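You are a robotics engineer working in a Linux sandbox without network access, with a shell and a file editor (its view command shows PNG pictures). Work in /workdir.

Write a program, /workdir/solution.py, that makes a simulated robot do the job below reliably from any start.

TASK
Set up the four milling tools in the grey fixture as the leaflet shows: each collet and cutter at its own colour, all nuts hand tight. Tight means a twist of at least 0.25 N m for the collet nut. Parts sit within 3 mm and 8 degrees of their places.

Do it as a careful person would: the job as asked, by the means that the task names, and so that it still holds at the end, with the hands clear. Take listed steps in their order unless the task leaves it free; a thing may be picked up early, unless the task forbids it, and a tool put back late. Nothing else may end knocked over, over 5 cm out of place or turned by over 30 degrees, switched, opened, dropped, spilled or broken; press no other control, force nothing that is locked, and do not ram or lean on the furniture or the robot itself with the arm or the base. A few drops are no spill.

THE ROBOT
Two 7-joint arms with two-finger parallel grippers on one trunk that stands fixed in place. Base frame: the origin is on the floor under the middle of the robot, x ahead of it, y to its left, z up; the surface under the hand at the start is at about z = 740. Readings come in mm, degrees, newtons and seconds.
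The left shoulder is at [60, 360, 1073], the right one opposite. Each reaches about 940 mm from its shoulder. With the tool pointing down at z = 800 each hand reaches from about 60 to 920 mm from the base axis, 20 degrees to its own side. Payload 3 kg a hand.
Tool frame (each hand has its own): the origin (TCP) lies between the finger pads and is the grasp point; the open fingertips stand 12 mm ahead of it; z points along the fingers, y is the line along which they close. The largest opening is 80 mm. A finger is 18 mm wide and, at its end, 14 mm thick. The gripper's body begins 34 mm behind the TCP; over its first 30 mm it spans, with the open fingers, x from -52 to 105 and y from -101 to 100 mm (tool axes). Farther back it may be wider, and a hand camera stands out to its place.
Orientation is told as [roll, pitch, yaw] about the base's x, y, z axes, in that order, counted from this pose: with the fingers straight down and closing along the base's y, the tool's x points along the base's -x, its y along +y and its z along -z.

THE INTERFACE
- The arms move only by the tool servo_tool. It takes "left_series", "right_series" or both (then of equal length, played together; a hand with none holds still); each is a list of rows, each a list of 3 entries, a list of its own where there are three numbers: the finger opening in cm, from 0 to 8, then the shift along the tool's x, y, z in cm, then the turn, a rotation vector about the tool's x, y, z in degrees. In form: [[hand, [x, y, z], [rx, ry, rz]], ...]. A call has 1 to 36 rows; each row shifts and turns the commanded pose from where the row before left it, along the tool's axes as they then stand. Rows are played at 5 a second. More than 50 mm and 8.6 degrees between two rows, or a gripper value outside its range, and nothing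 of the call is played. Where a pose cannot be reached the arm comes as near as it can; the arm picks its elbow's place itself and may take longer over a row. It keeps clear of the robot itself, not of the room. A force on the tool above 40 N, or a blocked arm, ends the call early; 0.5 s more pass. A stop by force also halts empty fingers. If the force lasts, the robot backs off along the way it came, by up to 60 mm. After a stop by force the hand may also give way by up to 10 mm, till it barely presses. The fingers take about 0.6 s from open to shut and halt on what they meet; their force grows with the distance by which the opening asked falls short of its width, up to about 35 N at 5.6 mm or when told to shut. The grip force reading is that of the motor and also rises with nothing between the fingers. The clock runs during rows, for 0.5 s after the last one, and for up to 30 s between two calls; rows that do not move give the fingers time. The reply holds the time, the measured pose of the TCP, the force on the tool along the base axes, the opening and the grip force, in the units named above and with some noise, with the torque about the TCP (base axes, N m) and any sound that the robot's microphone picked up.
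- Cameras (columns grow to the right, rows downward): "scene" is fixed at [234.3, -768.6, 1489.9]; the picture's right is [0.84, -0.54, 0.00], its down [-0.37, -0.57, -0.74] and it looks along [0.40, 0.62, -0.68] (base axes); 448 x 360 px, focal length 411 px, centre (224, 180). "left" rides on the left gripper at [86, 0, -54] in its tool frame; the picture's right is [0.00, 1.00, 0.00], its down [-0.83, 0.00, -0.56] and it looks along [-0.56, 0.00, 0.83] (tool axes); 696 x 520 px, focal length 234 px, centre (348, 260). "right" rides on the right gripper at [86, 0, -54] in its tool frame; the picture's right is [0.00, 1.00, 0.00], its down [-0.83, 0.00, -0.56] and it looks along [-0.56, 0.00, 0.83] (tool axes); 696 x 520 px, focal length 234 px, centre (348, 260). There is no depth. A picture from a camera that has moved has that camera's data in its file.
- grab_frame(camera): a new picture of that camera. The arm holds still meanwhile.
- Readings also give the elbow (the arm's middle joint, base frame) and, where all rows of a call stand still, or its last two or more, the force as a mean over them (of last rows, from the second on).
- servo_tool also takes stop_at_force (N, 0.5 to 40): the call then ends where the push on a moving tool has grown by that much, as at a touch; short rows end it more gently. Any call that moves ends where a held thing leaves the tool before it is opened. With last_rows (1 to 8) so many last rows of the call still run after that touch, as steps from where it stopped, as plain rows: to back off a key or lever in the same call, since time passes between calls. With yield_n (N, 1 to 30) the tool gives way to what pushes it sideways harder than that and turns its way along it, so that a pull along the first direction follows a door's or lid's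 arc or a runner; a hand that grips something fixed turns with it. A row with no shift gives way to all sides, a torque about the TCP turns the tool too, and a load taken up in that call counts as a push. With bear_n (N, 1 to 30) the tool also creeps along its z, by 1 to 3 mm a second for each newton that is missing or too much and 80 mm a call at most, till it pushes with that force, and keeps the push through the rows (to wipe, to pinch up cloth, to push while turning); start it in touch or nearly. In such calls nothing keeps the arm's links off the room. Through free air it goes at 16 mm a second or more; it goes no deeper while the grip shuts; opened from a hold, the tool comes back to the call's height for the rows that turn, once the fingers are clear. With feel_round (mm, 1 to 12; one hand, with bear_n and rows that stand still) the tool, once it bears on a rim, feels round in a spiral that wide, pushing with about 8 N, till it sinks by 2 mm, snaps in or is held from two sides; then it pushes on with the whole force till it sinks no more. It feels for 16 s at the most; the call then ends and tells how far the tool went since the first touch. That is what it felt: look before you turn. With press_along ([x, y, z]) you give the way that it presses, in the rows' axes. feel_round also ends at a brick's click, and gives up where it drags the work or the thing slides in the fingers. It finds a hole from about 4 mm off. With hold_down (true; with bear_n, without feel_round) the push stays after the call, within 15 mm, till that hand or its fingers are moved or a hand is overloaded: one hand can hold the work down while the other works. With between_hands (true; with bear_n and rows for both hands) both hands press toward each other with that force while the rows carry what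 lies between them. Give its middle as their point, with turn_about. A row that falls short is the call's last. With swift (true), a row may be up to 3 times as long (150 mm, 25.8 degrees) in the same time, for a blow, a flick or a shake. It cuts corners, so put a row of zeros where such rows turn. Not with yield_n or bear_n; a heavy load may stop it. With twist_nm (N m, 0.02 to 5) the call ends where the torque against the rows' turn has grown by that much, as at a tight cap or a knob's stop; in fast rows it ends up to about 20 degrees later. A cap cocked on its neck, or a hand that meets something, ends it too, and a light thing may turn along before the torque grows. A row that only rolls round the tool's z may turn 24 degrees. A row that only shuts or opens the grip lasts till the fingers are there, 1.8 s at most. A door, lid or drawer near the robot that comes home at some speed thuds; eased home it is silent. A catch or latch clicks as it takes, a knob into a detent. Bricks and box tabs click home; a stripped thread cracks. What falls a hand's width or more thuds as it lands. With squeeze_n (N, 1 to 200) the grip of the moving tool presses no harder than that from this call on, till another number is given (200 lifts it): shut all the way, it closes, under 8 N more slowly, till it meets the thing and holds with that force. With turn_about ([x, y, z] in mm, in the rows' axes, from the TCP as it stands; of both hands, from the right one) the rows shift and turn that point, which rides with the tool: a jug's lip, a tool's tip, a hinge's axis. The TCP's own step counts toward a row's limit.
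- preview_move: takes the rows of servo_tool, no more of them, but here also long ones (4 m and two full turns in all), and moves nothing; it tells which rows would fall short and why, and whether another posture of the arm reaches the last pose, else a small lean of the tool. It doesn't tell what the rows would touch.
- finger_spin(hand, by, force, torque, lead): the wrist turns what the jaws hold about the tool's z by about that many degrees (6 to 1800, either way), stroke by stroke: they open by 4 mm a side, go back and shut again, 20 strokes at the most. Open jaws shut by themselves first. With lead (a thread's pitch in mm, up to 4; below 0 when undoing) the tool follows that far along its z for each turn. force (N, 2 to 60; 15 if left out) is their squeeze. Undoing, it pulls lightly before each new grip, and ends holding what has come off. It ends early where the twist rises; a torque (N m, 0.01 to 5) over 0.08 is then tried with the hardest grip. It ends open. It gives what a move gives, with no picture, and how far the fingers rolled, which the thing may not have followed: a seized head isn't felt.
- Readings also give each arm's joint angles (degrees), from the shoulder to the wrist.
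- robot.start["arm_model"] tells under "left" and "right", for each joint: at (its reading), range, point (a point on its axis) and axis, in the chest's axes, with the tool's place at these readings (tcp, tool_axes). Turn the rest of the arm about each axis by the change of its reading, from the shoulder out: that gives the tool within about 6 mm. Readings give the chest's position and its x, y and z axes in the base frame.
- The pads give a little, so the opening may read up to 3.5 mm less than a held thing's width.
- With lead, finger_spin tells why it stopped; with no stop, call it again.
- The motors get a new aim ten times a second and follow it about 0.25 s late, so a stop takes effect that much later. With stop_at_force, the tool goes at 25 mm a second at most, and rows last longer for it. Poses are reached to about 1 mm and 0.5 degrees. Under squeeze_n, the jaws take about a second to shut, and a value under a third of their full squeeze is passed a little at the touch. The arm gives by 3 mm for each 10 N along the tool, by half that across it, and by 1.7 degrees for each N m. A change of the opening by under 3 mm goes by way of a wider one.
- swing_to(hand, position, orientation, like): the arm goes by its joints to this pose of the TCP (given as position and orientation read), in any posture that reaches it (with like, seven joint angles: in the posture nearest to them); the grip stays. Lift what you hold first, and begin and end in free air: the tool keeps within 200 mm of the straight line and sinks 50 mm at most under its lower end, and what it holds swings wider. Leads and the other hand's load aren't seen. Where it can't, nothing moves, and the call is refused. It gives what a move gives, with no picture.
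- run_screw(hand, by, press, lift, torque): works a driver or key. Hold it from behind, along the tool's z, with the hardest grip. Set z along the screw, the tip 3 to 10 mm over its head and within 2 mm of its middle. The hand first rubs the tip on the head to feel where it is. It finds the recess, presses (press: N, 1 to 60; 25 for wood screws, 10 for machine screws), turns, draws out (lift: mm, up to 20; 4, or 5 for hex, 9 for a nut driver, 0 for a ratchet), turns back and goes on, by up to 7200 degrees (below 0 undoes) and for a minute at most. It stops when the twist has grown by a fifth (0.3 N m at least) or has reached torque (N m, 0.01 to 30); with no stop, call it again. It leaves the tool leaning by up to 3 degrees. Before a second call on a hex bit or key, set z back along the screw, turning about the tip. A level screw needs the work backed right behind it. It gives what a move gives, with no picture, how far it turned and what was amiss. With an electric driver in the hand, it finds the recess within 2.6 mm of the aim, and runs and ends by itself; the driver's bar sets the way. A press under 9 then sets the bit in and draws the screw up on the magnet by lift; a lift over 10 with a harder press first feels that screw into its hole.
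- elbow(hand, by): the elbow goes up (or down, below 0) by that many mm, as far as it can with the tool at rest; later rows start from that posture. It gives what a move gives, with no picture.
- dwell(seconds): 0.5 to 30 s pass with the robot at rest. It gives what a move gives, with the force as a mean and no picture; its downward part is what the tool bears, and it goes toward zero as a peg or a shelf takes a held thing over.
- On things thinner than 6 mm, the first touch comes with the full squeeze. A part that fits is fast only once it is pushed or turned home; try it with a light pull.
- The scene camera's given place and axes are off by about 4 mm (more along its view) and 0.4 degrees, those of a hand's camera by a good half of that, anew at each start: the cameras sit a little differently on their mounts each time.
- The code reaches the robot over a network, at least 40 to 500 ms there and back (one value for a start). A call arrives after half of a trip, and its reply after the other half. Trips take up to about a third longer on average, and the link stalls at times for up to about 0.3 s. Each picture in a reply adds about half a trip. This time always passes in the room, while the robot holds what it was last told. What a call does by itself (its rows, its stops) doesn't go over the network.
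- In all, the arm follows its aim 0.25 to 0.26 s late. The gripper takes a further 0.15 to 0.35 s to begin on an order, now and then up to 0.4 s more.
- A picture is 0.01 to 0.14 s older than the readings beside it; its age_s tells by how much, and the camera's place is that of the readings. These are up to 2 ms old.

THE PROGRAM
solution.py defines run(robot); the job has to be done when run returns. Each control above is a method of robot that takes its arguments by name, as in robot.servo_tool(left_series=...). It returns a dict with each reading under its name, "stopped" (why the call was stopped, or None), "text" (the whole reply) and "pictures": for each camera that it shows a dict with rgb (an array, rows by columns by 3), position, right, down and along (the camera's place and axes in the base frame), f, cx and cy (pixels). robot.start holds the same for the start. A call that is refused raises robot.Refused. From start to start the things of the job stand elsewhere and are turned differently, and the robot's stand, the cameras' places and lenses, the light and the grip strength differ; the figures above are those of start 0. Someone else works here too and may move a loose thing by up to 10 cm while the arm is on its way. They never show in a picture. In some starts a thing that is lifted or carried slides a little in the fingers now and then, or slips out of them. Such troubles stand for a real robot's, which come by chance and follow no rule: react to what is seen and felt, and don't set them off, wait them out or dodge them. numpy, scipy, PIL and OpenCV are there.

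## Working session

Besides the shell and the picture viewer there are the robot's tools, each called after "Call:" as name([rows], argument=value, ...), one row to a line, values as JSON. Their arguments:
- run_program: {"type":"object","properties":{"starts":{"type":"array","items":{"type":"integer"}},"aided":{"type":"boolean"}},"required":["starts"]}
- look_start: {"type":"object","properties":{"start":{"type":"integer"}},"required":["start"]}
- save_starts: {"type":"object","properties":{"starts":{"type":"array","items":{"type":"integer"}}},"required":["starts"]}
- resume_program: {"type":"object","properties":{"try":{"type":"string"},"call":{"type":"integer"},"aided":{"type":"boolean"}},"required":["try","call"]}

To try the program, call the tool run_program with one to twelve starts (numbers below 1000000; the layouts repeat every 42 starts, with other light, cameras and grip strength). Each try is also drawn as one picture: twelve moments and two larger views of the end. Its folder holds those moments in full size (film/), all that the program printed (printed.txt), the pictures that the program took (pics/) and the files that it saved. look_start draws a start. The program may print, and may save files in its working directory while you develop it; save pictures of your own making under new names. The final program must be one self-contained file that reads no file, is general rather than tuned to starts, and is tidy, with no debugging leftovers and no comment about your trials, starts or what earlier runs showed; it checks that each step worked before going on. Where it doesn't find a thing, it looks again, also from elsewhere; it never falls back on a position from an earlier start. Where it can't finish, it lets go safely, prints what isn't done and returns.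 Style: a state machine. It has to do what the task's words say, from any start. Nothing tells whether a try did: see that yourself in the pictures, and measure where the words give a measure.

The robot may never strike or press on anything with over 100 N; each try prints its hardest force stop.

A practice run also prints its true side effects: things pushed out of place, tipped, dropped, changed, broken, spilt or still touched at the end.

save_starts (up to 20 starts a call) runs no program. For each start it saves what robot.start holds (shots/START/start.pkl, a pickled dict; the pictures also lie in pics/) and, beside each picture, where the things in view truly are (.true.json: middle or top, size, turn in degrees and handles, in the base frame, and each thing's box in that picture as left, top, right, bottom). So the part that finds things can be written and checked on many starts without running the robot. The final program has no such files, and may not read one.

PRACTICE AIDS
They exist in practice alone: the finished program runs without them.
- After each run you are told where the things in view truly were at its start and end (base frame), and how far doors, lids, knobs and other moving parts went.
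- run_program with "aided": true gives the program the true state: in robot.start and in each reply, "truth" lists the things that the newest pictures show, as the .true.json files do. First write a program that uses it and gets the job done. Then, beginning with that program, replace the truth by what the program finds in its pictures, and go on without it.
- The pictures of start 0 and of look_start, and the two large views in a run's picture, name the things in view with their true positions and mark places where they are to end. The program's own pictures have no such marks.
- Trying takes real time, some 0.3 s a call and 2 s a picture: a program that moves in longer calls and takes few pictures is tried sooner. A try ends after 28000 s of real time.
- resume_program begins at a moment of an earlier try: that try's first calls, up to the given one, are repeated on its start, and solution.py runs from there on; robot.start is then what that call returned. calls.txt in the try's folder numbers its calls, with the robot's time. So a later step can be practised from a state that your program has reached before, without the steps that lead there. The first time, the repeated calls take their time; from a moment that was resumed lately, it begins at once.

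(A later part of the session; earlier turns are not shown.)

```bash
cd /workdir; cat src/d_vision.py
```

```text
# ---------------------------------------------------------------- pictures

BENCH_TINT = np.array([-0.21, -0.13])
THERE, LIKELY, SURE = 0.3, 0.47, 0.6
SPACING = 4.0                   # of the places at which things are looked for

# Log red/green and log blue/green against the bench's, and how far off they may be.
TINTS = {Look.RED: (1.0, 0.05, 0.45), Look.YELLOW: (0.43, -0.95, 0.42), Look.GREEN: (-0.45, -0.35, 0.33),
         Look.BLUE: (0.0, 0.6, 0.28), Look.GOLD: (0.54, -0.95, 0.45), Look.WOOD: (0.42, -0.28, 0.19),
         Look.PAPER: (0.25, 0.07, 0.1), Look.BENCH: (0.0, 0.0, 0.09), Look.STEEL: (0.2, 0.1, 0.13),
         Look.POLISHED: (0.2, 0.1, 0.13), Look.BLACK: (0.12, 0.1, 0.25), Look.GREY: (0.2, 0.14, 0.2)}
# Log brightness against the bench's at which a look fades out, and at which it is full.
SHADES = {Look.PAPER: (0.0, 0.3), Look.BENCH: (-1.3, -0.8), Look.STEEL: (-1.0, -0.4), Look.BLACK: (-0.1, -0.9),
          Look.POLISHED: (-0.6, -0.1), Look.GREY: (-1.4, -0.6)}


def looks_of(rgb):
    """How much each pixel has of each look, from 0 to 255."""
    light = np.log(cv2.GaussianBlur(rgb, (0, 0), 0.6) + 4)
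    tint, shade = light[..., ::2] - light[..., 1:2], light.mean(axis=2)
    bench, level = BENCH_TINT, np.median(shade)
    for width in (0.11, 0.08, 0.06):
        alike = np.linalg.norm(tint[::4, ::4] - bench, axis=2) < width
        if alike.sum() > 200:
            bench, level = np.median(tint[::4, ::4][alike], axis=0), np.median(shade[::4, ::4][alike])
    red, blue, shade = tint[..., 0] - float(bench[0]), tint[..., 1] - float(bench[1]), shade - float(level)
    looks = np.full((*shade.shape, len(Look)), 255, np.uint8)
    for look, (r, b, width) in TINTS.items():
        match = 255 / (1 + (((red - r) ** 2 + (blue - b) ** 2) / width ** 2) ** 3)
        if look in SHADES:
            none, full = SHADES[look]
            match *= np.clip((shade - none) / (full - none), 0, 1)
        looks[..., look] = match
    looks[..., Look.NOT_WOOD] = 255 - looks[..., Look.WOOD]
    return looks


class Shot:
    """A picture from a hand's camera."""

    GRIPPER_ROW = 446

    def __init__(self, arm, picture):
        self.arm, self.tool = arm, (arm.place, arm.axes)
        self.given_eye = np.array(picture["position"], float)
        self.given_axes = np.array([picture[name] for name in ("right", "down", "along")], float)
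        self.focal, self.middle = float(picture["f"]), np.array([picture["cx"], picture["cy"]]) - 0.5
        rgb = picture["rgb"].astype(np.float32)
        self.tones, self.looks = np.sqrt(rgb * (120 / rgb.mean()) + 4) * 22, looks_of(rgb)
        self.fingers = [arm.place + half @ arm.axes.T
                        for piece in FINGER for half in np.split(fingers(arm.width, [piece]), 2)]
        self.cover, self.backdrop = np.zeros(rgb.shape[:2], np.float32), np.zeros(rgb.shape[:2], np.uint8)
        self.aim()
        self.hide_behind([])

    def aim(self):
        """Take in what is known of how the camera really sits on its mount."""
        self.eye = self.given_eye + self.arm.mount_error[:3] @ self.given_axes
        self.axes = turned(self.arm.mount_error[3:]).T @ self.given_axes

    def project(self, points):
        seen = (points - self.eye) @ self.axes.T
        return self.middle + self.focal * seen[..., :2] / np.maximum(seen[..., 2:], 10), seen[..., 2]

    def hide_behind(self, solids):
        """Note for each pixel which known solid shows there, and the height under which it blocks the view."""
        pieces = []
        for solid in solids:
            rings = np.linspace(*solid.ends(), int(solid.half_length // 6) + 2)
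            pieces += [(np.vstack(pair), solid.look) for pair in zip(rings, rings[1:])]
        self.cover[:], self.backdrop[:] = 0, Look.BENCH
        for corners, look in sorted(pieces, key=lambda piece: piece[0][:, 2].max()):
            pixels, depth = self.project(corners)
            if depth.max() > 10:
                hull = cv2.convexHull(np.round(pixels).astype(np.int32))
                cv2.fillConvexPoly(self.cover, hull, corners[:, 2].max())
                cv2.fillConvexPoly(self.backdrop, hull, int(look))
        for finger in self.fingers:
            hull = cv2.convexHull(np.round(self.project(finger)[0]).astype(np.int32))
            cv2.fillConvexPoly(self.cover, hull, np.inf)
            cv2.polylines(self.cover, [hull], True, np.inf, 9)
        self.cover[self.GRIPPER_ROW:] = self.cover[:3] = self.cover[:, :3] = self.cover[:, -3:] = np.inf

    def locate(self, points):
        """The points' rows and columns, and which of them are in view."""
        pixels, depth = self.project(points)
        rows = np.clip(pixels[..., 1] + 0.5, 0, self.cover.shape[0] - 1).astype(int)
        columns = np.clip(pixels[..., 0] + 0.5, 0, self.cover.shape[1] - 1).astype(int)
        return rows, columns, (depth > 20) & (self.cover[rows, columns] < points[..., 2] + 1)

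    def evidence(self, points, looks):
        """How much more the points show their looks than the backdrop's (0 to 1), and which are in view."""
        rows, columns, seen = self.locate(points)
        own = self.looks[rows, columns, looks] + 15.0
        return own / (own + self.looks[rows, columns, self.backdrop[rows, columns]] + 40.0), seen

    def compare(self, body, reach):
        """A body's edge points in view, how many pixels across the edge a shift of each makes, and
        the picture's slope across it, at half pixels to either side."""
        edges = body.shape.outline((self.eye - body.origin) @ body.axes)
        edges = edges[self.locate(body.at(edges[:, :3]))[2]]
        if len(edges) < 8:
            return np.zeros((0, 3)), np.zeros((0, 3)), np.zeros((0, 4 * reach + 1))
        points = body.at(edges[:, :3])
        pixels, depth = self.project(points)
        along = unit(self.project(points + 0.1 * edges[:, 3:] @ body.axes.T)[0] - pixels)
        normals = along[:, ::-1] * [1, -1]
        outward = np.sum(normals * (pixels - self.middle), axis=1) / self.focal
        rates = np.column_stack([normals, -outward]) @ self.axes * (self.focal / depth)[:, None]
        spots = pixels[:, None] + np.arange(-reach - 0.5, reach + 0.6, 0.5)[:, None] * normals[:, None]
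        tones = sum(cv2.remap(self.tones, (spots + aside * along[:, None]).astype(np.float32), None, cv2.INTER_CUBIC)
                    for aside in (-1, 0, 1)) / 3
        change = tones[:, 2:] - tones[:, :-2]
        return points, rates, np.linalg.norm(3 * change - 2 * change.mean(axis=2, keepdims=True), axis=2)


def nearest_edges(slopes):
    """For each run of slopes the way to its best edge, in pixels, and how clear that edge is."""
    before, here, after = slopes[:, :-2], slopes[:, 1:-1], slopes[:, 2:]
    steps = (np.arange(here.shape[1]) - here.shape[1] // 2) / 2
    peaks = np.where((here >= after) & (here > before), here, 0)
    best = np.arange(len(slopes)), (np.sqrt(peaks) * np.exp(-0.5 * (steps / steps[-1]) ** 2)).argmax(axis=1)
    bend = np.minimum(before[best] - 2 * here[best] + after[best], -1e-3)
    between = np.clip((before[best] - after[best]) / bend / 4, -0.25, 0.25)
    return steps[best[1]] + between, np.clip((peaks[best] - 4) / 12, 0, 1)


def edge_table(body, shots, reach, arms=()):
    """For a body's edge points in all shots: how they move with its pose and the arms' mounts, and the slopes."""
    rows, slopes = [np.zeros((0, 6 + 6 * len(arms)))], [np.zeros((0, 4 * reach + 1))]
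    for shot in shots:
        points, rates, slope = shot.compare(body, reach)
        pose = np.hstack([rates, np.radians(np.cross(points - body.origin, rates))])
        mount = -np.hstack([rates @ shot.axes.T, np.radians(np.cross(points - shot.eye, rates)) @ shot.axes.T])
        rows.append(np.hstack([pose] + [mount * (arm is shot.arm) for arm in arms]))
        slopes.append(slope)
    return np.vstack(rows), np.vstack(slopes)


def likeness(shape, origins, axes, shots):
    """For many poses of a shape, how well the pictures show its surfaces there, from 0 to 1."""
    points = origins[:, None] + shape.skin[:, :3] @ np.swapaxes(axes, 1, 2)
    normals = shape.skin[:, 3:6] @ np.swapaxes(axes, 1, 2)
    looks = shape.skin[:, 6].astype(int)
    found, weight = np.zeros(points.shape[:2]), np.zeros(points.shape[:2])
    for shot in shots:
        evidence, seen = shot.evidence(points, looks)
        facing = np.maximum(np.sum(normals * unit(shot.eye - origins)[:, None], axis=2), 0) * seen
        found, weight = found + facing * evidence, weight + facing
    groups = looks[:, None] == np.unique(looks)
    telling = ((looks != Look.POLISHED) | (normals[..., 2] > 0.8)) @ groups
    return np.exp(np.average(np.log((found @ groups + 0.2) / (weight @ groups + 0.5)), axis=1, weights=telling))


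def shots_of(place, shots, most):
    """The nearest shots that have the place in their picture."""
    def shows(shot):
        pixel, depth = shot.project(place)
        return depth > 20 and -20 < pixel[0] < shot.cover.shape[1] + 20 and -20 < pixel[1] < shot.GRIPPER_ROW

    return sorted(filter(shows, shots), key=lambda shot: np.linalg.norm(shot.eye - place))[:most]


def doubt(shift, turn, axes=np.eye(3)):
    """How firmly a pose is believed, given the doubt along and about the axes."""
    frame = np.kron(np.eye(2), axes)
    return frame @ np.diag(np.r_[np.broadcast_to(shift, 3), np.broadcast_to(turn, 3)] ** -2.0) @ frame.T


def fit(body, shots, firmness, reaches=(4, 3, 2, 2), arms=()):
    """The body moved so that its edges meet the pictures'; the arms' camera mounts are fitted with it."""
    start = body
    prior = np.kron(np.eye(1 + len(arms)), doubt(3.0, 0.4))
    prior[:6, :6] = firmness
    for reach in reaches:
        rows, slopes = edge_table(body, shots, reach, arms)
        gaps, clear = nearest_edges(slopes)
        gone = np.concatenate([body.origin - start.origin, turn_between(start.axes, body.axes)]
                              + [arm.mount_error for arm in arms])
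        step = np.zeros(len(prior))
        for width in reach * np.array([0.5, 0.5, 0.25, 0.25, 0.25]):
            weighted = rows.T * (clear / (1 + ((gaps - rows @ step) / width) ** 2))
            step = np.linalg.solve(weighted @ rows + prior, weighted @ gaps - prior @ gone)
        body = replace(body, origin=body.origin + step[:3], axes=turned(step[3:6]) @ body.axes)
        for arm, change in zip(arms, step[6:].reshape(-1, 6)):
            arm.mount_error = arm.mount_error + change
        for shot in shots:
            shot.aim()
    gaps, clear = nearest_edges(edge_table(body, shots, 3)[1])
    met = np.sum(clear * np.exp(-gaps ** 2)) / (len(gaps) + 20)
    return replace(body, grade=float(met * likeness(body.shape, body.origin[None], body.axes[None], shots)[0]) ** 0.5)


def grope(body, shots, shift, turn, axes=np.eye(3)):
    """The pose near the body's, by so much along and about the axes, that the pictures bear out best."""
    chance = np.random.default_rng(0)
    for scale, reach in ((1.0, 16), (0.7, 12), (0.45, 9), (0.3, 7)):
        rows, slopes = edge_table(body, shots, reach)
        edges = ndimage.gaussian_filter1d(np.minimum(slopes, 30), 4 * scale, axis=1)
        edges -= edges.mean(axis=1, keepdims=True)

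        def edge_scores(steps):
            spots = np.clip(2 * (rows @ steps.T + reach) + 0.5, 0, 4 * reach).astype(int)
            return np.take_along_axis(edges, spots, axis=1).sum(axis=0) / (len(edges) + 20)

        steps = chance.normal(size=(400, 6)) * scale
        steps = np.hstack([steps[:, :3] * shift @ axes.T, steps[:, 3:] * turn @ axes.T])
        steps[0] = 0
        scores = edge_scores(steps)
        steps, scores = steps[np.argsort(-scores)[:60]], np.sort(scores)[:-61:-1]
        origins, turns = body.origin + steps[:, :3], turned(steps[:, 3:]) @ body.axes
        best = (np.log(likeness(body.shape, origins, turns, shots)) + scores / 20).argmax()
        body = replace(body, origin=origins[best], axes=turns[best])
    return body


def spots(look, radius, places, shots, most):
    """Where in a grid of places the pictures agree best on a blot of that look."""
    found, weight = np.zeros(places.shape[:-1]), np.full(places.shape[:-1], 0.5)
    for shot in shots:
        evidence, seen = shot.evidence(places, look)
        found, weight = found + seen * evidence, weight + seen
    blot = ndimage.gaussian_filter((found / weight) ** 4, radius / 2 / SPACING)
    result = []
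    while len(result) < most and blot.max() > 0.01:
        result.append(places[np.unravel_index(blot.argmax(), blot.shape)])
        blot[np.linalg.norm(places - result[-1], axis=-1) < 16 + radius / 2] = 0
    return result


def floor_under(places, furniture):
    """The height of what would bear a thing at these places."""
    floor = np.full(places.shape[:-1], TABLE)
    for body in furniture:
        slab = body.solids[0]
        if slab.axes[2, 2] > 0.99:
            over = (np.abs((places - slab.centre) @ slab.axes)[..., :2] < slab.size).all(axis=-1)
            floor[over] = slab.centre[2] + slab.half_length
    return floor


def best_first(bodies, least=0.0):
    return sorted((body for body in bodies if body.grade > least), key=lambda body: -body.grade)


def places_over(area, heights):
    xs, ys = (np.arange(low, high, SPACING) for low, high in area)
    return grid(xs, ys, heights).reshape(len(xs), len(ys), len(heights), 3)


def likeliest(shape, spot, axes, shifts, shots):
    """Of the poses with these axes and the shape's mark so far from the spot, the one that looks most like it."""
    origins = ((spot - axes @ shape.mark[0])[:, None] + shifts).reshape(-1, 3)
    turns = axes.repeat(len(shifts), axis=0)
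    scores = likeness(shape, origins, turns, shots_of(spot, shots, 10))
    return Body(shape, origins[scores.argmax()], turns[scores.argmax()], scores.max())


def guesses(shape, shots, furniture, area, most):
    """Resting poses at which the pictures may show the shape."""
    sheet = places_over(area, [0])
    mark, look, radius = shape.mark
    floor = floor_under(sheet, furniture)
    holes = np.where(floor > TABLE + 15, TABLE + HOLE_FLOOR, floor)
    result = []
    for tilt, height in shape.rests:
        yaws = [0] if isinstance(shape, Lathe) and tilt in (0, 180) else np.arange(0, 360, 12)
        axes = turned(np.outer(yaws, UP)) @ turned([0, tilt, 0])
        steps = np.arange(-1, 2) * radius / 3 if len(yaws) > 1 else np.arange(-4, 5) * 3
        places = sheet + UP * ((floor if tilt else holes) + height + (axes[0] @ mark)[2])[..., None]
        result += [likeliest(shape, spot, axes, grid(steps, steps, [0]), shots)
                   for spot in spots(look, radius, places, shots, most)]
    return result


def wild_guesses(shape, shots, area, most):
    """Poses at any height and tilt at which the pictures may show a part, as when it has fallen against something."""
    _, look, radius = shape.mark
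    places = places_over(area, TABLE + np.arange(4, 190, 2 * SPACING))
    axes = np.array([axes_along(heading(yaw, rise)) for rise in range(-80, 81, 16)
                     for yaw in np.arange(0, 360, 16 / np.cos(np.radians(rise)))])
    ways = np.vstack([np.eye(3), -np.eye(3), unit(grid(*[[-1, 1]] * 3))])
    sectors, shifts = (axes[:, :, 2] @ ways.T).argmax(axis=1), grid(*[[-radius / 3, 0, radius / 3]] * 3)
    return [likeliest(shape, spot, axes[sectors == sector], shifts, shots)
            for spot, sector in product(spots(look, radius, places, shots, most), range(len(ways)))]


FLAT = doubt((20, 20, 0.01), (0.01, 0.01, 10))


def find_furniture(shape, shots, area):
    """The best match for a thing that stands flat on the bench, if there is a good one."""
    matches = [fit(grope(guess, shots, np.array([12, 12, 0]), 4 * UP), shots, FLAT, (8, 6, 4, 3, 2))
               for guess in best_first(guesses(shape, shots, [], area, 10 if shape is FIXTURE else 50))[:4]]
    return max((match for match in matches if match.grade > LIKELY), key=lambda match: match.grade, default=None)


def sharpen(body, shots, resting):
    """A loose part's pose as exactly as the shots give it; a resting one keeps its height and tilt."""
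    if not resting:
        return fit(grope(body, shots, np.array([5, 5, 2]), 8), shots, doubt(5, 10))
    if abs(body.axis[2]) > 0.99:
        return fit(grope(body, shots, np.array([3, 3, 0]), 0), shots, doubt((10, 10, 0.1), 0.1))
    return fit(grope(body, shots, np.array([5, 5, 0]), 8 * UP), shots, doubt((5, 5, 0.3), (0.7, 0.7, 10)))


def both_ways(part):
    """A short part as it is and end for end; a long one can't be mistaken so."""
    turn = tilting(-part.axis, angle_between(part.axis, UP)) if abs(part.axis[2]) < 0.3 else np.eye(3)
    return [part, replace(part, axes=turn @ part.axes @ FINGERS_DOWN)] if part.shape.stands else [part]


def lies_low(part):
    """Whether a part could reach in under the carrier."""
    return part.at(part.shape.hull)[:, 2].max() < TABLE + CARRIER_ROOF


def collides(body, others, leeway=0.0):
    """Whether the core of a part is where something else is, by more than so many mm, and not in a hollow of it."""
    core = np.array([solid.centre for solid in body.solids])
    radii = np.array([min(*solid.size, solid.half_length) / 2 for solid in body.solids])
    hollow = (CARRIER, BLOCK) if abs(body.axis[2]) > 0.7 else (CARRIER,) if lies_low(body) else ()
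    solids = solids_of(other for other in others if other.shape not in hollow)
    return bool(np.any(np.minimum(distance(solids, core, 30), core[:, 2] - TABLE) < radii - leeway))


def matches_of(shape, count, shots, known, area, hints):
    """Where the pictures show a part: hints are tried, then resting poses, then any, till enough are sure."""
    furniture = [body for body in known if not isinstance(body.shape, Lathe)]
    matches, sure = [], []

    def try_out(poses, most, resting):
        open_poses = (pose for pose in poses
                      if len(sure) < count and not collides(pose, known, 15) and not collides(pose, sure))
        for pose in islice(open_poses, most):
            near = shots_of(pose.origin, shots, 10)
            match = max((sharpen(way, near, resting) for way in both_ways(pose)), key=lambda body: body.grade)
            match.grade -= 0 if resting else 0.04
            if match.grade > LIKELY and not collides(match, known):
                matches.append(match)
                if match.grade > SURE and not collides(match, sure):
                    sure.append(match)

    try_out([hint for hint in hints if hint.shape is shape], None, resting=True)
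    if len(sure) < count:
        try_out(best_first(guesses(shape, shots, furniture, area, 4 + 4 * count), 0.4), 8 + 6 * count, resting=True)
    if len(sure) < count:
        try_out(best_first(wild_guesses(shape, shots, area, 4 + count), 0.4), 24, resting=False)
    return matches


def find_parts(wanted, shots, known, area, hints):
    """Parts of the wanted shapes (with how many of each), apart from the known bodies."""
    for shot in shots:
        shot.hide_behind(solids_of(known))
    matches = [match for shape in wanted for match in matches_of(shape, wanted[shape], shots, known, area, hints)]
    found = []
    for body in best_first(matches):
        if sum(other.shape is body.shape for other in found) < wanted[body.shape] and not collides(body, found):
            found.append(body)
    return found
```

```bash
cd /workdir; cat src/c_arm.py src/e_plan.py
```

```text
# ---------------------------------------------------------------- arms

class Linkage:
    """The kinematics of one arm, for many postures at a time."""

    REST = np.array([0.0, 20.0, 0.0, 100.0, 0.0, 60.0, -45.0])
    HOME = np.array([0.0, -5.0, 0.0, 115.0, 0.0, 70.0, 0.0])
    STIFFNESS = np.array([0.1, 0.1, 1.0, 0.0, 0.4, 0.1, 0.05])
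    STRAIGHT_ELBOW = 35.0
    ACROSS_CHEST = 72.0
    LEVER = 300.0

    def __init__(self, model, chest):
        self.zero = np.array(model["at"])
        self.low, self.high = (np.array(model["range"]) + [7, -7]).T
        self.low[3], self.high[0] = self.STRAIGHT_ELBOW, self.ACROSS_CHEST
        self.points = np.array(model["point"]) + chest
        self.lines = unit(model["axis"])
        self.handedness = np.sign(self.lines[0, 2])    # the arms are mirror images
        self.tcp = np.array(model["tcp"]) + chest
        self.axes = Rotation.from_matrix(np.array(model["tool_axes"]).T).as_matrix()

    def forward(self, q):
        """The TCP, the tool's axes, and each joint's point and direction."""
        angle = np.radians(q - self.zero)[:, :, None, None]
        turn, shift = np.tile(np.eye(3), (len(q), 1, 1)), np.zeros((len(q), 3))
        points, lines = [], []
        for j, (point, line) in enumerate(zip(self.points, self.lines)):
            points.append(turn @ point + shift)
            lines.append(turn @ line)
            k = np.cross(np.eye(3), line)
            turn = turn @ (np.eye(3) + np.sin(angle[:, j]) * k + (1 - np.cos(angle[:, j])) * (k @ k))
            shift = points[-1] - turn @ point
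        return turn @ self.tcp + shift, turn @ self.axes, np.stack(points, 1), np.stack(lines, 1)

    def pose(self, posture):
        return tuple(column[0] for column in self.forward(posture[None])[:2])

    def roll(self, q):
        """How far postures have the tool rolled about its z from the middle of the wrist's range."""
        return (q[..., 6] - self.REST[6]) * np.sign(self.lines[6] @ self.axes[:, 2])

    def solve(self, place, axes, q, rounds, relax=0):
        """Postures for the poses, starting from q, and which of them get there."""
        for i in range(rounds):
            tcp, now, points, lines = self.forward(q)
            error = np.hstack([(place - tcp) / self.LEVER, np.radians(turn_between(now, axes))])
            jac = np.concatenate([np.cross(lines, tcp[:, None] - points) / self.LEVER, lines], axis=2)
            pull = np.radians(self.REST - q) * self.STIFFNESS * (0.3 if i < relax else 0.0)
            step = pull
            for _ in range(2):
                wanted = error - np.einsum("nji,nj->ni", jac, pull)
                gram = np.einsum("nji,njk->nik", jac, jac) + 1e-3 * np.eye(6)
                step = pull + (jac @ np.linalg.solve(gram, wanted[..., None]))[..., 0]
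                stuck = ((q <= self.low) & (step < 0)) | ((q >= self.high) & (step > 0))
                jac, pull = jac * ~stuck[..., None], pull * ~stuck
            step = np.degrees(step)
            step /= np.maximum(1, np.abs(step).max(axis=1, keepdims=True) / 25)
            q = np.clip(q + step, self.low, self.high)
        tcp, now = self.forward(q)[:2]
        near = np.linalg.norm(place - tcp, axis=1) < 0.7
        return q, near & (np.linalg.norm(turn_between(now, axes), axis=1) < 0.3)

    def postures(self, place, axes):
        """An easy posture for each pose, and which of the poses can be reached."""
        seeds = np.tile(self.REST, (len(place), 1))
        reach = place - self.points[0]
        seeds[:, 0] = np.degrees(np.arctan2(reach[:, 1], reach[:, 0])) * self.handedness
        best, gap = seeds.copy(), np.full(len(place), np.inf)
        for roll in np.linspace(self.low[6], self.high[6], 9):
            seeds[:, 6] = roll
            off = np.linalg.norm(turn_between(self.forward(seeds)[1], axes), axis=1)
            best[off < gap], gap = seeds[off < gap], np.minimum(off, gap)
        return self.solve(place, axes, best, 26, relax=16)

    def off_other_shoulder(self, q):
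        """How far postures keep the wrist from the other arm's shoulder, seen from above."""
        return np.linalg.norm(self.forward(q)[2][:, 5, :2] - self.points[0, :2] * [1, -1], axis=1)

    def strain(self, q):
        """How awkward postures are: near the joints' ends, or with the elbow swung out."""
        room = np.minimum(q - self.low, self.high - q)
        return (np.maximum(0, 1 - room / 20) ** 2).sum(axis=1) * 2 + (q[:, 2] / 50) ** 2


class Arm:
    """One arm with its gripper and camera."""

    PARK = np.array([-45.0, -10.0, 0.0, 125.0, 0.0, 65.0, -45.0])
    STOPS = {"stop_at_force", "twist_nm", "feel_round"}

    def __init__(self, robot, side):
        self.robot, self.side = robot, side
        self.reply = robot.start
        self.linkage = Linkage(robot.start["arm_model"][side], np.array(robot.start["chest position"]))
        self.opening = min(80.0, self.reading("gripper_width"))
        self.mount_error = np.zeros(6)
        self.refused = []            # postures that it would not go to

    def reading(self, name):
        return np.array(self.reply[f"{self.side}_{name}"], float)

    @property
    def place(self):
        return self.reading("position")

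    @property
    def axes(self):
        return Rotation.from_euler("xyz", self.reading("orientation"), degrees=True).as_matrix() @ FINGERS_DOWN

    @property
    def posture(self):
        return self.reading("joint angles")

    @property
    def width(self):
        return float(self.reading("gripper_width"))

    def call(self, control, **arguments):
        """Use one of the robot's controls; returns why it was stopped, if a stop was asked for."""
        try:
            self.reply = getattr(self.robot, control)(**arguments)
        except self.robot.Refused as refusal:
            if "like" in arguments:
                self.refused.append(np.array(arguments["like"]))
            raise Setback(f"{control} was refused: {refusal}") from refusal
        if self.reply["stopped"] and not self.STOPS & arguments.keys():
            raise Setback(f"the {self.side} arm was stopped: {self.reply['stopped']}")
        return self.reply["stopped"]

    def play(self, steps, **options):
        """Play (shift, turn) steps along the tool's axes."""
        rows = [[float(self.opening) / 10, [float(v) / 10 for v in shift], [float(v) for v in turn]]
                for shift, turn in steps]
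        for i in range(0, len(rows), 36):
            stopped = self.call("servo_tool", **{f"{self.side}_series": rows[i:i + 36]}, **options)
            if stopped:
                return stopped
        return None

    def hold_still(self, rows=1, **options):
        return self.play([(np.zeros(3), np.zeros(3))] * rows, **options)

    def set_fingers(self, opening):
        self.opening = min(80.0, opening)
        self.hold_still()

    def glide(self, place, axes=None, step=30.0, **options):
        """Move the tool along a straight line, by so many mm a row."""
        start = self.axes
        shift = place - self.place
        turn = np.zeros(3) if axes is None else start.T @ turn_between(start, axes)
        n = int(max(1, np.ceil(np.linalg.norm(shift) / step), np.ceil(np.linalg.norm(turn) / 8)))
        return self.play([((start @ turned(turn * i / n)).T @ shift / n, turn / n) for i in range(n)], **options)

    def roll(self, by, step, wait=1, **options):
        """Wait so many rows, then roll the tool about its z by so many degrees a row."""
        n = int(np.ceil(abs(by) / step))
        return self.play([(np.zeros(3), np.zeros(3))] * wait + [(np.zeros(3), UP * by / n)] * n, **options)

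    def rise(self, by):
        self.glide(self.place + UP * by, step=15)

    def settle(self, place, axes, within=0.5):
        """Go to a pose close by, and take out what is left of the error."""
        for _ in range(4):
            if np.linalg.norm(place - self.place) < within and np.linalg.norm(turn_between(self.axes, axes)) < 0.6:
                return
            self.glide(place, axes, step=15)
        if np.linalg.norm(place - self.place) > 3:
            raise Setback(f"the {self.side} arm falls short")

    def swing(self, q):
        """Go to a posture by the joints, in legs short enough to keep near the straight way."""
        start = self.posture
        legs = int(np.ceil(np.abs((q - start) * [1, 1, 1, 1, 1, 1, 0.4]).max() / 60))
        for i in range(1, legs + 1):
            via = start + (q - start) * i / legs
            place, axes = self.linkage.pose(via)
            angles = Rotation.from_matrix(axes @ FINGERS_DOWN).as_euler("xyz", degrees=True)
            self.call("swing_to", hand=self.side, position=place.tolist(), orientation=angles.tolist(),
                      like=via.tolist())

    def shyness(self, q):
        """A cost for postures like those that were refused."""
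        return sum(12 * np.exp(-np.sum((q - refused)[:, :6] ** 2, axis=1) / 35 ** 2) for refused in self.refused)

    def shoot(self):
        self.hold_still()
        return Shot(self, self.robot.grab_frame(camera=self.side)["pictures"][self.side])


# ---------------------------------------------------------------- planning

HOVER = 70.0
NARROW, WIDE = 7.0, 16.0        # how much wider than a part the fingers open
CAMERA = np.array([86.0, 0.0, -54.0])
FOREARM = np.array([[0, 0], [0, 70], [80, 60], [160, 50], [220, 0], [300, 0]])   # from the wrist: up it, and aside
YAWS = np.arange(0, 360, 10)


@dataclass
class Poses:
    """Poses of the tool to choose from, each with the width of what it grips, its kind of hold and its cost."""
    places: np.ndarray
    axes: np.ndarray
    widths: np.ndarray
    holds: np.ndarray
    costs: np.ndarray
    openings: np.ndarray = None
    postures: np.ndarray = None

    def __len__(self):
        return len(self.costs)

    def __getitem__(self, which):
        return Poses(*(None if column is None else column[which] for column in vars(self).values()))

    def __add__(self, other):
        pairs = zip(vars(self).values(), vars(other).values())
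        return Poses(*(np.concatenate(pair) for pair in pairs if pair[0] is not None))

    def charged(self, costs):
        """The poses that are still possible with these costs added, the cheapest first."""
        costs = self.costs + costs
        return replace(self, costs=costs)[np.argsort(costs)[:np.isfinite(costs).sum()]]

    def under(self, budget):
        return self[self.costs < budget]

    def from_above(self, most_lean):
        """The poses with the fingers pointing down enough, and closing level enough."""
        lean, askew = angle_between(self.axes[:, :, 2], -UP), np.abs(angle_between(self.axes[:, :, 1], UP) - 90)
        costs = (lean / 45) ** 2 + (np.maximum(lean - 58, 0) / 4) ** 2 + (askew / 15) ** 2
        return self.charged(np.where((lean < most_lean) & (askew < 41), costs, np.inf))

    def carry(self, points):
        return self.places[:, None] + points @ np.swapaxes(self.axes, 1, 2)

    @property
    def least(self):
        return self.costs.min(initial=np.inf)


def crowding(gap, need, easy):
    """The cost of a gap: endless under what is needed, and fading as it widens."""
    return np.where(gap < need, np.inf, 5 * np.exp((need - np.maximum(gap, need)) / easy))


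def swept_gap(solids, points, cap):
    """For each set of points, the least gap to the solids on the way straight up."""
    gap = np.full(len(points), float(cap))
    for rise in (0, 12, 30, 55):
        free = gap > 0
        gap[free] = np.minimum(gap[free], distance(solids, points[free] + UP * rise, cap).min(axis=1))
    return gap


def arm_gap(linkage, postures, solids):
    """The least gap round the wrist and the forearm, taken as a cluster of balls."""
    _, axes, joints, lines = linkage.forward(postures)
    up_the_arm = lines[:, 4] * np.sign(np.sum(lines[:, 4] * (joints[:, 3] - joints[:, 5]), axis=1, keepdims=True))
    forearm = joints[:, 5:6] + FOREARM @ np.stack([up_the_arm, lines[:, 5] * linkage.handedness], axis=1)
    balls = np.concatenate([forearm, joints[:, 6:] - [[80], [125]] * axes[:, None, :, 2]], axis=1)
    return np.minimum(distance(solids, balls, 110), balls[..., 2] - TABLE).min(axis=1) - 56


def with_room(poses, solids):
    """The poses at which the hand has room, each with the opening that suits it."""
    low = poses.carry(fingers(poses.widths + WIDE))[..., 2].min(axis=1) - TABLE
    poses = poses.charged(crowding(low, 0.8, 1))
    narrow, wide = (crowding(swept_gap(solids, poses.carry(fingers(poses.widths + slack)), 12), 1.5, 2.5)
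                    for slack in (NARROW, WIDE))
    poses.openings = poses.widths + np.where(narrow + 0.6 < wide, NARROW, WIDE)
    poses = poses.charged(np.minimum(narrow + 0.6, wide))
    hand = poses.carry(HAND)
    return poses.charged(crowding(np.minimum(swept_gap(solids, hand, 30), hand[..., 2].min(axis=1) - TABLE), 4, 6))


def in_reach(arm, poses, solids):
    """The poses that the arm reaches, also from above, each with its posture."""
    linkage = arm.linkage
    poses = poses.charged(np.where(np.linalg.norm(poses.places - linkage.points[0], axis=1) < 990, 0, np.inf))
    if not len(poses):
        return poses
    poses.postures, reached = linkage.postures(poses.places, poses.axes)
    reached &= linkage.solve(poses.places + UP * HOVER, poses.axes, poses.postures, 8)[1]
    costs = linkage.strain(poses.postures) + crowding(arm_gap(linkage, poses.postures, solids), 8, 10)
    costs += crowding(linkage.off_other_shoulder(poses.postures), 270, 12) + arm.shyness(poses.postures)
    return poses.charged(np.where(reached, costs, np.inf))


@cache
def holds_of(shape):
    """The ways to hold a part, as poses in its own frame; dearer where the camera sees a long part end on."""
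    holds = []
    for (height, width, least, cost), slant, back in product(shape.grips, range(-150, 151, 10), (0, 4, 8, 11)):
        axes = tool_axes(0, slant)
        tcp = UP * height - unit(axes[:, 2] * [1, 1, 0]) * back
        bite = 12 * abs(axes[0, 2]) + 9 * abs(axes[2, 2]) - back
        pads = distance(shape.solids, tcp + fingers(width) @ axes.T, 5)
        hand = distance(shape.solids, tcp + HAND @ axes.T, 10)
        if pads.min() > -1.2 and hand.min() > 5 and (back == 0 or (abs(slant) > 25 and bite > least)):
            end_on = (unit(axes @ CAMERA)[2] ** 2 * (height - shape.foot) / 100) ** 2
            holds.append((tcp, axes, width, len(holds), cost + back / 4 + 3 * end_on))
    for (height, width, radius), roll in product(shape.pinches, (-90, 90)):
        axes = tool_axes(0, 90) @ turned(UP * roll)
        holds.append((UP * height - axes[:, 2] * radius, axes, width, len(holds), 4.0))
    return Poses(*map(np.array, zip(*holds)))


def scoops_of(part):
    """Poses for taking a small lying part askew, just over what it lies on; it turns as the fingers shut."""
    axes, hull = tool_axes(*grid(YAWS, range(-30, 31, 15)).T), part.at(part.shape.hull)
    pad = grid(range(-9, 10, 3), [0], range(-8, 13, 2)) @ np.swapaxes(axes, 1, 2)
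    heights = max(TABLE, hull[:, 2].min()) + 1.7 - pad[..., 2].min(axis=1)
    meets = np.exp(-((heights[:, None] + pad[..., 2] - part.origin[2]) / 3) ** 2) + 1e-9
    places = part.origin - np.einsum("nm,nmi->ni", meets / meets.sum(axis=1, keepdims=True), pad)
    places[:, 2] = heights
    widths, skew = np.ptp(hull @ axes[:, :, 1].T, axis=0), np.abs(axes[:, :, 1] @ part.axis)
    return Poses(places, axes, widths, -1 - np.arange(len(axes)), 6 + 4 * skew)[(skew > 0.67) & (widths < 73)]


def picks_of(part, solids):
    """The poses at which there is room to take a part, dearer where it is hidden from the camera above."""
    holds = holds_of(part.shape)
    poses = holds[np.tile(holds.holds, len(YAWS))]
    spins = (axes_along(part.axis) @ turned(np.outer(YAWS, UP))).repeat(len(holds), axis=0)
    poses.places, poses.axes = part.origin + np.einsum("nij,nj->ni", spins, poses.places), spins @ poses.axes
    poses = with_room((poses + scoops_of(part)).from_above(61), solids)
    poses = poses.charged(np.where(swept_gap(part.solids, poses.carry(fingers(poses.openings)), 3) > 1, 0, np.inf))
    eyes = poses.carry(CAMERA[None]) + UP * HOVER
    marks = part.at(np.outer([part.shape.foot / 2, part.shape.top], UP))
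    sight = np.linspace(marks + 0 * eyes, eyes, 16, axis=2)[:, :, 2:]
    return poses.charged(2.0 * (distance(solids, sight, 5).min(axis=2) < 0).mean(axis=1))


def drops_of(arm, held, width, target, solids, budget=np.inf):
    """The poses at which the arm can bring a held part (given in the tool's frame) to a target."""
    base = tool_axes(0, 30 if target.tilt and abs(held.axis[2]) > 0.97 else 0)
    axes = turned(np.outer(YAWS, UP)) @ tilting(base @ held.axis, target.tilt) @ base
    zeros, pointing_away = np.zeros(len(YAWS)), (axes @ held.axis)[:, 0] + np.sin(np.radians(target.tilt))
    poses = Poses(target.origin - axes @ held.origin, axes, width + zeros, zeros, target.cost + pointing_away)
    return in_reach(arm, with_room(poses.from_above(85).under(budget), solids).under(budget), solids)


def route(arm, goal, solids, load):
    """The postures that lead from above the tool to above the goal, as low as is clear for the hand and its load."""
    linkage = arm.linkage
    points = np.vstack([HAND, fingers(max(arm.width, arm.opening)), load])
    for middle in ([], [linkage.HOME]):
        ends = np.array([arm.posture, goal])
        places, axes = linkage.forward(ends)[:2]
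        for level in np.arange(places[:, 2].min(), 1200, 25):
            ends, reached = linkage.solve(np.maximum(places, [-np.inf, -np.inf, level]), axes, ends, 6)
            stops = [ends[0], *middle, ends[1]]
            way = np.vstack([np.linspace(a, b, int(np.abs(b - a).max() / 3) + 2) for a, b in zip(stops, stops[1:])])
            tcps, turns = linkage.forward(way)[:2]
            swept = tcps[:, None] + points @ np.swapaxes(turns, 1, 2)
            if (reached.all() and swept[..., 2].min() > TABLE + 90 and distance(solids, swept, 25).min() > 20
                    and arm_gap(linkage, way, solids).min() > 20):
                return stops
    raise Setback("there is no clear way for the arm")
```

```bash
cd /workdir; sed -n 1,330p src/f_job.py
```

```text
# ---------------------------------------------------------------- the job

class State(Enum):
    """Each state is run by the method of Job that it names."""
    SURVEY = "survey"
    CHOOSE = "choose"
    PICK = "pick"
    PUT_DOWN = "put_down"
    INSERT = "insert"
    CHECK = "check"
    PRESS = "press"
    SEAT = "seat"
    TIGHTEN = "tighten"
    RECOVER = "recover"
    FINISH = "finish"
    DONE = None


@dataclass
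class Step:
    """A step of the leaflet. Heights are those of the part's origin above the bench."""
    shapes: dict                 # by the station's colour
    mouth: float                 # where its foot meets the top of what is there
    caught: float                # lower than this it is safely in
    seated: float
    touch: float                 # the push that counts as a touch, in N
    probe: float                 # the opening at which the fingertips meet its top
    fasten: State                # what takes it down the last bit


STEPS = (Step(dict.fromkeys(COLOURS, HOLDER), 146, 92, 74, 8, 12, State.SEAT),
         Step(COLLETS, 149, 135, 125, 3, 8, State.PRESS),
         Step(CUTTERS, 177, 155, 143, 3, 0, State.PRESS),
         Step(dict.fromkeys(COLOURS, NUT), 192, 144, 134, 3, 28, State.TIGHTEN))
FULL_TWIST = 0.5                 # N m: what a nut is pulled up with, unless the fingers slip first
PROOF_TWIST = 0.28               # N m: what it must then withstand without turning
EMPTY = 1.5                      # the opening under which nothing is between the fingers
FINGERTIP = 12.0                 # how far it stands ahead of the TCP

# Where each hand takes its pictures (x, y, z, yaw, lean): first round, and second round if something is missing.
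VIEWS = ({"left": [(550, 340, 1000, 0, 15), (790, 340, 1000, 0, 0), (790, 110, 1000, 0, 0), (550, 110, 1000, 0, 15),
                   (680, 20, 960, 70, 10), (680, 20, 960, -70, 10), (720, 20, 960, 180, 10)],
          "right": [(550, -350, 1000, 0, 15), (550, -580, 1000, 0, 15), (790, -580, 1000, 0, 0),
                    (790, -350, 1000, 0, 0), (790, -120, 1000, 0, 0), (550, -120, 1000, 0, 15),
                    (680, -200, 960, -70, 10), (680, -200, 960, 70, 10), (720, -200, 960, 180, 10)]},
         {"left": [(430, 0, 970, 0, 15), (430, 230, 970, 0, 15), (660, 460, 970, -60, 10), (720, 240, 970, 180, 10),
                   (680, 200, 970, 70, 10)],
          "right": [(430, -230, 970, 0, 15), (430, -470, 970, 0, 15), (660, -660, 970, 60, 10),
                    (720, -430, 970, 180, 10), (680, -400, 970, -70, 10)]})


@dataclass(eq=False)
class Station:
    """A socket of the fixture, with the parts that are in it."""
    colour: Look
    foot: np.ndarray
    parts: list = field(default_factory=list)
    done: int = 0                # how many of them are checked and fast
    tight: bool = False

    def __str__(self):
        return f"the {self.colour.name.lower()} socket"

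    def seated(self, step):
        return Body(step.shapes[self.colour], self.foot + UP * step.seated, np.eye(3))


@dataclass
class Target:
    """Where a part is to go: into a station, or onto the bench."""
    origin: np.ndarray
    tilt: float = 0.0
    cost: float = 0.0
    station: Station = None


@dataclass
class Move:
    cost: float = np.inf
    part: Body = None
    arm: Arm = None
    pick: Poses = None
    target: Target = None

    def __bool__(self):
        return self.part is not None


class Bench:
    """What is known of the things on the bench, and what is best done next."""

    def __init__(self, arms):
        self.arms = arms
        self.fixture = None
        self.furniture = {}
        self.stations, self.loose = [], []
        self.within_reach = set()
        self.failed_picks = []

    def bodies(self, *without):
        fixed = [self.fixture] if self.fixture else []
        stacked = [part for station in self.stations for part in station.parts]
        return [body for body in fixed + list(self.furniture.values()) + stacked + self.loose if body not in without]

    def solids(self, *without):
        return solids_of(self.bodies(*without))

    @property
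    def stage(self):
        return min(station.done for station in self.stations)

    def wanted(self, stage):
        """The shapes that a stage still needs, and how many of each."""
        return Counter(STEPS[stage].shapes[station.colour] for station in self.stations if len(station.parts) <= stage)

    def find_fixture(self, shots):
        fixture = find_furniture(FIXTURE, shots, ((300, 950), (-700, 600)))
        if fixture:
            for shot in shots:
                shot.hide_behind(fixture.solids)
            self.fixture = fit(fixture, shots, FLAT, (8, 6, 4, 3, 2, 2), self.arms)
            self.stations = [Station(colour, self.fixture.at([0, y, 0])) for colour, y in SOCKETS.items()]

    def find_things(self, shots):
        """Find all that can move anew; returns whether nothing is missing."""
        if not self.fixture:
            self.find_fixture(shots)
        if not self.fixture:
            return False
        area = BENCH + self.fixture.origin[:2, None]
        hints, earlier, self.loose, self.furniture = self.loose, self.furniture, [], {}
        for shape in FURNITURE:
            for shot in shots:
                shot.hide_behind(self.solids())
            body = find_furniture(shape, shots, area)
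            if body:
                self.furniture[shape] = body
        complete = len(self.furniture) == len(FURNITURE)
        self.furniture = earlier | self.furniture
        if CARRIER in self.furniture:
            hints += [Body(HOLDER, hole, np.eye(3)) for hole in self.furniture[CARRIER].at(CARRIER_HOLES)]
        for stage in (0, 3, 1, 2):
            found = find_parts(self.wanted(stage), shots, self.bodies(), area, hints)
            complete &= len(found) == self.wanted(stage).total()
            self.loose += found
        return complete

    def review(self, body, shot, shift, turn, axes=np.eye(3), before=()):
        """A body's pose from a close shot, doubted by so much along and about the axes."""
        shot.hide_behind(self.solids(body) + solids_of(before))
        shift, turn = np.array(shift, float), np.array(turn, float)
        return fit(grope(body, [shot], shift, turn, axes), [shot], doubt(shift, turn, axes))

    def way_out(self, part):
        """The least level shift that brings a part out from under the carrier."""
        if CARRIER not in self.furniture or not lies_low(part):
            return np.zeros(3)
        shifts = np.multiply.outer(np.arange(0, 80, 4), circle(16)).reshape(-1, 3)
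        gaps = distance(self.furniture[CARRIER].solids, part.at(part.shape.hull) + shifts[:, None], 6)
        return shifts[(gaps.min(axis=1) > 4).argmax()]

    def sockets_for(self, part, arm):
        """The station that wants this part and is nearest to the arm's side. A nut has to be seen upright first."""
        if part.shape is NUT and part.axis[2] < 0.95:
            return []
        step = STEPS[self.stage]
        free = [station for station in self.stations
                if len(station.parts) == self.stage and step.shapes[station.colour] is part.shape]
        station = min(free, key=lambda station: np.linalg.norm(station.foot - arm.linkage.points[0]))
        return [Target(station.foot + UP * (step.caught - 2), station=station)]

    def spots_for(self, part, arm):
        """Free places on the bench, handy for both arms, with the ways that the part may rest there."""
        near = self.fixture.origin[0] + BENCH[0, 0] + 90
        spots = grid(np.arange(max(near, 380), 640, 20), np.arange(-300, 301, 20), [TABLE])
        side = np.sign(arm.linkage.points[0, 1])
        costs = np.linalg.norm(spots[:, :2] - [470, 30 * side], axis=1) / 10 - distance(self.solids(part), spots, 110)
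        now = 0 if part.shape.stands else angle_between(part.axis, UP)
        rests = [(tilt, height, abs(tilt - now) / 12) for tilt, height in part.shape.rests
                 if tilt < 180 and (tilt or part.shape.stands)]
        rests += [(tilt, -(part.shape.hull @ heading(0, 90 - tilt)).min(), 30) for tilt in (50, 110)]    # to topple
        return [Target(spots[costs.argmin()] + UP * height, tilt, cost) for tilt, height, cost in rests]

    def picks(self, part, solids):
        """The ways to take a part, dearer where a like one has failed."""
        picks = picks_of(part, solids)
        for failed in self.failed_picks:
            apart = np.linalg.norm(picks.places - failed.places, axis=1) / 30
            apart = np.hypot(apart, angle_between(picks.axes[:, :, 2], failed.axes[:, 2]) / 25)
            along = np.sum(picks.axes[:, :, 1] * failed.axes[:, 1], axis=1) ** 2
            picks = picks.charged(4 * along * np.exp(-apart ** 2))
        return picks

    def best_move(self, parts, targets_for, arm_out):
        """The cheapest way to take one of the parts to one of its targets."""
        best = Move()
        for part in parts:
            solids = self.solids(part)
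            with_space = self.picks(part, solids)
            for arm in self.arms:
                picks = in_reach(arm, with_space.charged(float(arm is not arm_out)).under(best.cost), solids)
                targets = targets_for(part, arm)
                for i, target in product(sorted(np.unique(picks.holds, return_index=True)[1]), targets):
                    pick = picks[i]
                    if pick.costs + target.cost < best.cost:
                        held = part.within(pick.places, pick.axes)
                        drops = drops_of(arm, held, pick.widths, target, solids, best.cost - pick.costs)
                        if pick.costs + drops.least < best.cost:
                            best = Move(pick.costs + drops.least, part, arm, pick, target)
        return best

    def pick_cost(self, part, bodies):
        solids = solids_of(bodies)
        picks = picks_of(part, solids)
        return min(in_reach(arm, picks, solids).least for arm in self.arms)

    def stranded(self):
        """Parts of later stages that will be hard to get at once the tools stand in the way."""
        result = []
        for stage in range(self.stage + 1, len(STEPS)):
            tools = [station.seated(step) for station in self.stations for step in STEPS[:stage + 1]]
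            for part in self.loose:
                if part.shape in self.wanted(stage) and part not in self.within_reach:
                    if self.pick_cost(part, [self.fixture, *self.furniture.values(), *tools]) < 6:
                        self.within_reach.add(part)
                    else:
                        result.append(part)
        return result

    def in_the_way(self, parts):
        """The loose parts without which one of these could be taken."""
        return [other for part, other in product(parts, self.loose)
                if other is not part and np.linalg.norm(other.origin - part.origin) < 200
                and np.isfinite(self.pick_cost(part, self.bodies(part, other)))]

    def next_move(self, arm_out):
        """Bring a stranded part forward while that is easy; else fit a part; else move one, or what blocks it."""
        due = [part for part in self.loose if part.shape in self.wanted(self.stage)]
        early = self.best_move(self.stranded(), self.spots_for, arm_out)
        if early.cost < 6:
            return early
        direct = self.best_move(due, self.sockets_for, arm_out)
        if direct.cost < 10:
            return direct
        aside = self.best_move(due, self.spots_for, arm_out)
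        if aside.cost + 6 < direct.cost:
            return aside
        return direct or self.best_move(self.in_the_way(due), self.spots_for, arm_out)


class Job:
    """The state machine."""

    MOST_SETBACKS = 14
    MOST_MOVES = 45
    MOST_TRIES = 4
    MOST_SEARCHES = 4

    def __init__(self, robot):
        self.arms = [Arm(robot, side) for side in ("left", "right")]
        self.bench = Bench(self.arms)
        self.arm = self.arms[0]      # the arm at work
        self.move = Move()
        self.station = None          # the station at work
        self.held = None             # the part in the hand, in the tool's frame
        self.proud = 0.0             # how far the station's newest part stands above its seat
        self.searches = 0            # surveys since a part was last taken
        self.setbacks = self.moves = self.tries = 0

    def run(self):
        state = State.SURVEY
        while state is not State.DONE:
            try:
                state = getattr(self, state.value)()
            except Setback as setback:
                print(f"Setback in {state.value}: {setback}")
                self.setbacks += 1
                state = State.FINISH if self.setbacks > self.MOST_SETBACKS + 2 else State.RECOVER

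    # -------- moving

    def travel(self, arm, posture, place=None, axes=None):
        """Take an arm to a posture, or to a pose straight above it, over all that is known."""
        if place is None:
            place, axes = arm.linkage.pose(posture)
        load = self.held.at(self.held.shape.hull) if self.held and arm is self.arm else np.zeros((0, 3))
        goal = arm.linkage.solve(place[None], axes[None], posture[None], 8)[0][0]
        if np.abs(goal - arm.posture).max() > 20 or np.linalg.norm((place - arm.place)[:2]) > 15:
            start, *stops = route(arm, goal, self.bench.solids(), load)
            climb = arm.linkage.pose(start)[0][2] - arm.place[2]
            if climb > 3:
                arm.glide(arm.place + UP * climb)
            for stop in stops:
                arm.swing(stop)
        if np.linalg.norm(place - arm.place) > 3 or np.linalg.norm(turn_between(arm.axes, axes)) > 2:
            arm.glide(place, axes, step=20)

    def park(self, arm):
        if np.abs(arm.posture - Arm.PARK).max() > 15:
            self.travel(arm, Arm.PARK)

    def use(self, arm):
        for other in self.arms:
            if other is not arm:
                self.park(other)
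        self.arm = arm

    def hover(self, pose, rise=HOVER):
        self.travel(self.arm, pose.postures, pose.places + UP * rise, pose.axes)

    def look_from(self, views):
        """Shots from those of the views that the arm at work reaches."""
        arm, views, shots = self.arm, np.array(views, float), []
        arm.set_fingers(80)
        postures, reached = arm.linkage.postures(views[:, :3], tool_axes(views[:, 3], views[:, 4]))
        for posture in postures[reached]:
            with suppress(Setback):
                self.travel(arm, posture)
                shots.append(arm.shoot())
        return shots

    def drop_poses(self, target):
        drops = drops_of(self.arm, self.held, self.move.pick.widths, target, self.bench.solids())
        return drops.charged(np.abs(drops.postures - self.arm.posture).max(axis=1) / 200) if len(drops) else drops

    def carry_to(self, target, rise):
        """Bring the held part this high above a target; returns the tool's pose at the target."""
        drops = self.drop_poses(target)
        if not len(drops):
            raise Setback(f"there is no way to set the {self.held.shape.name} down")
```

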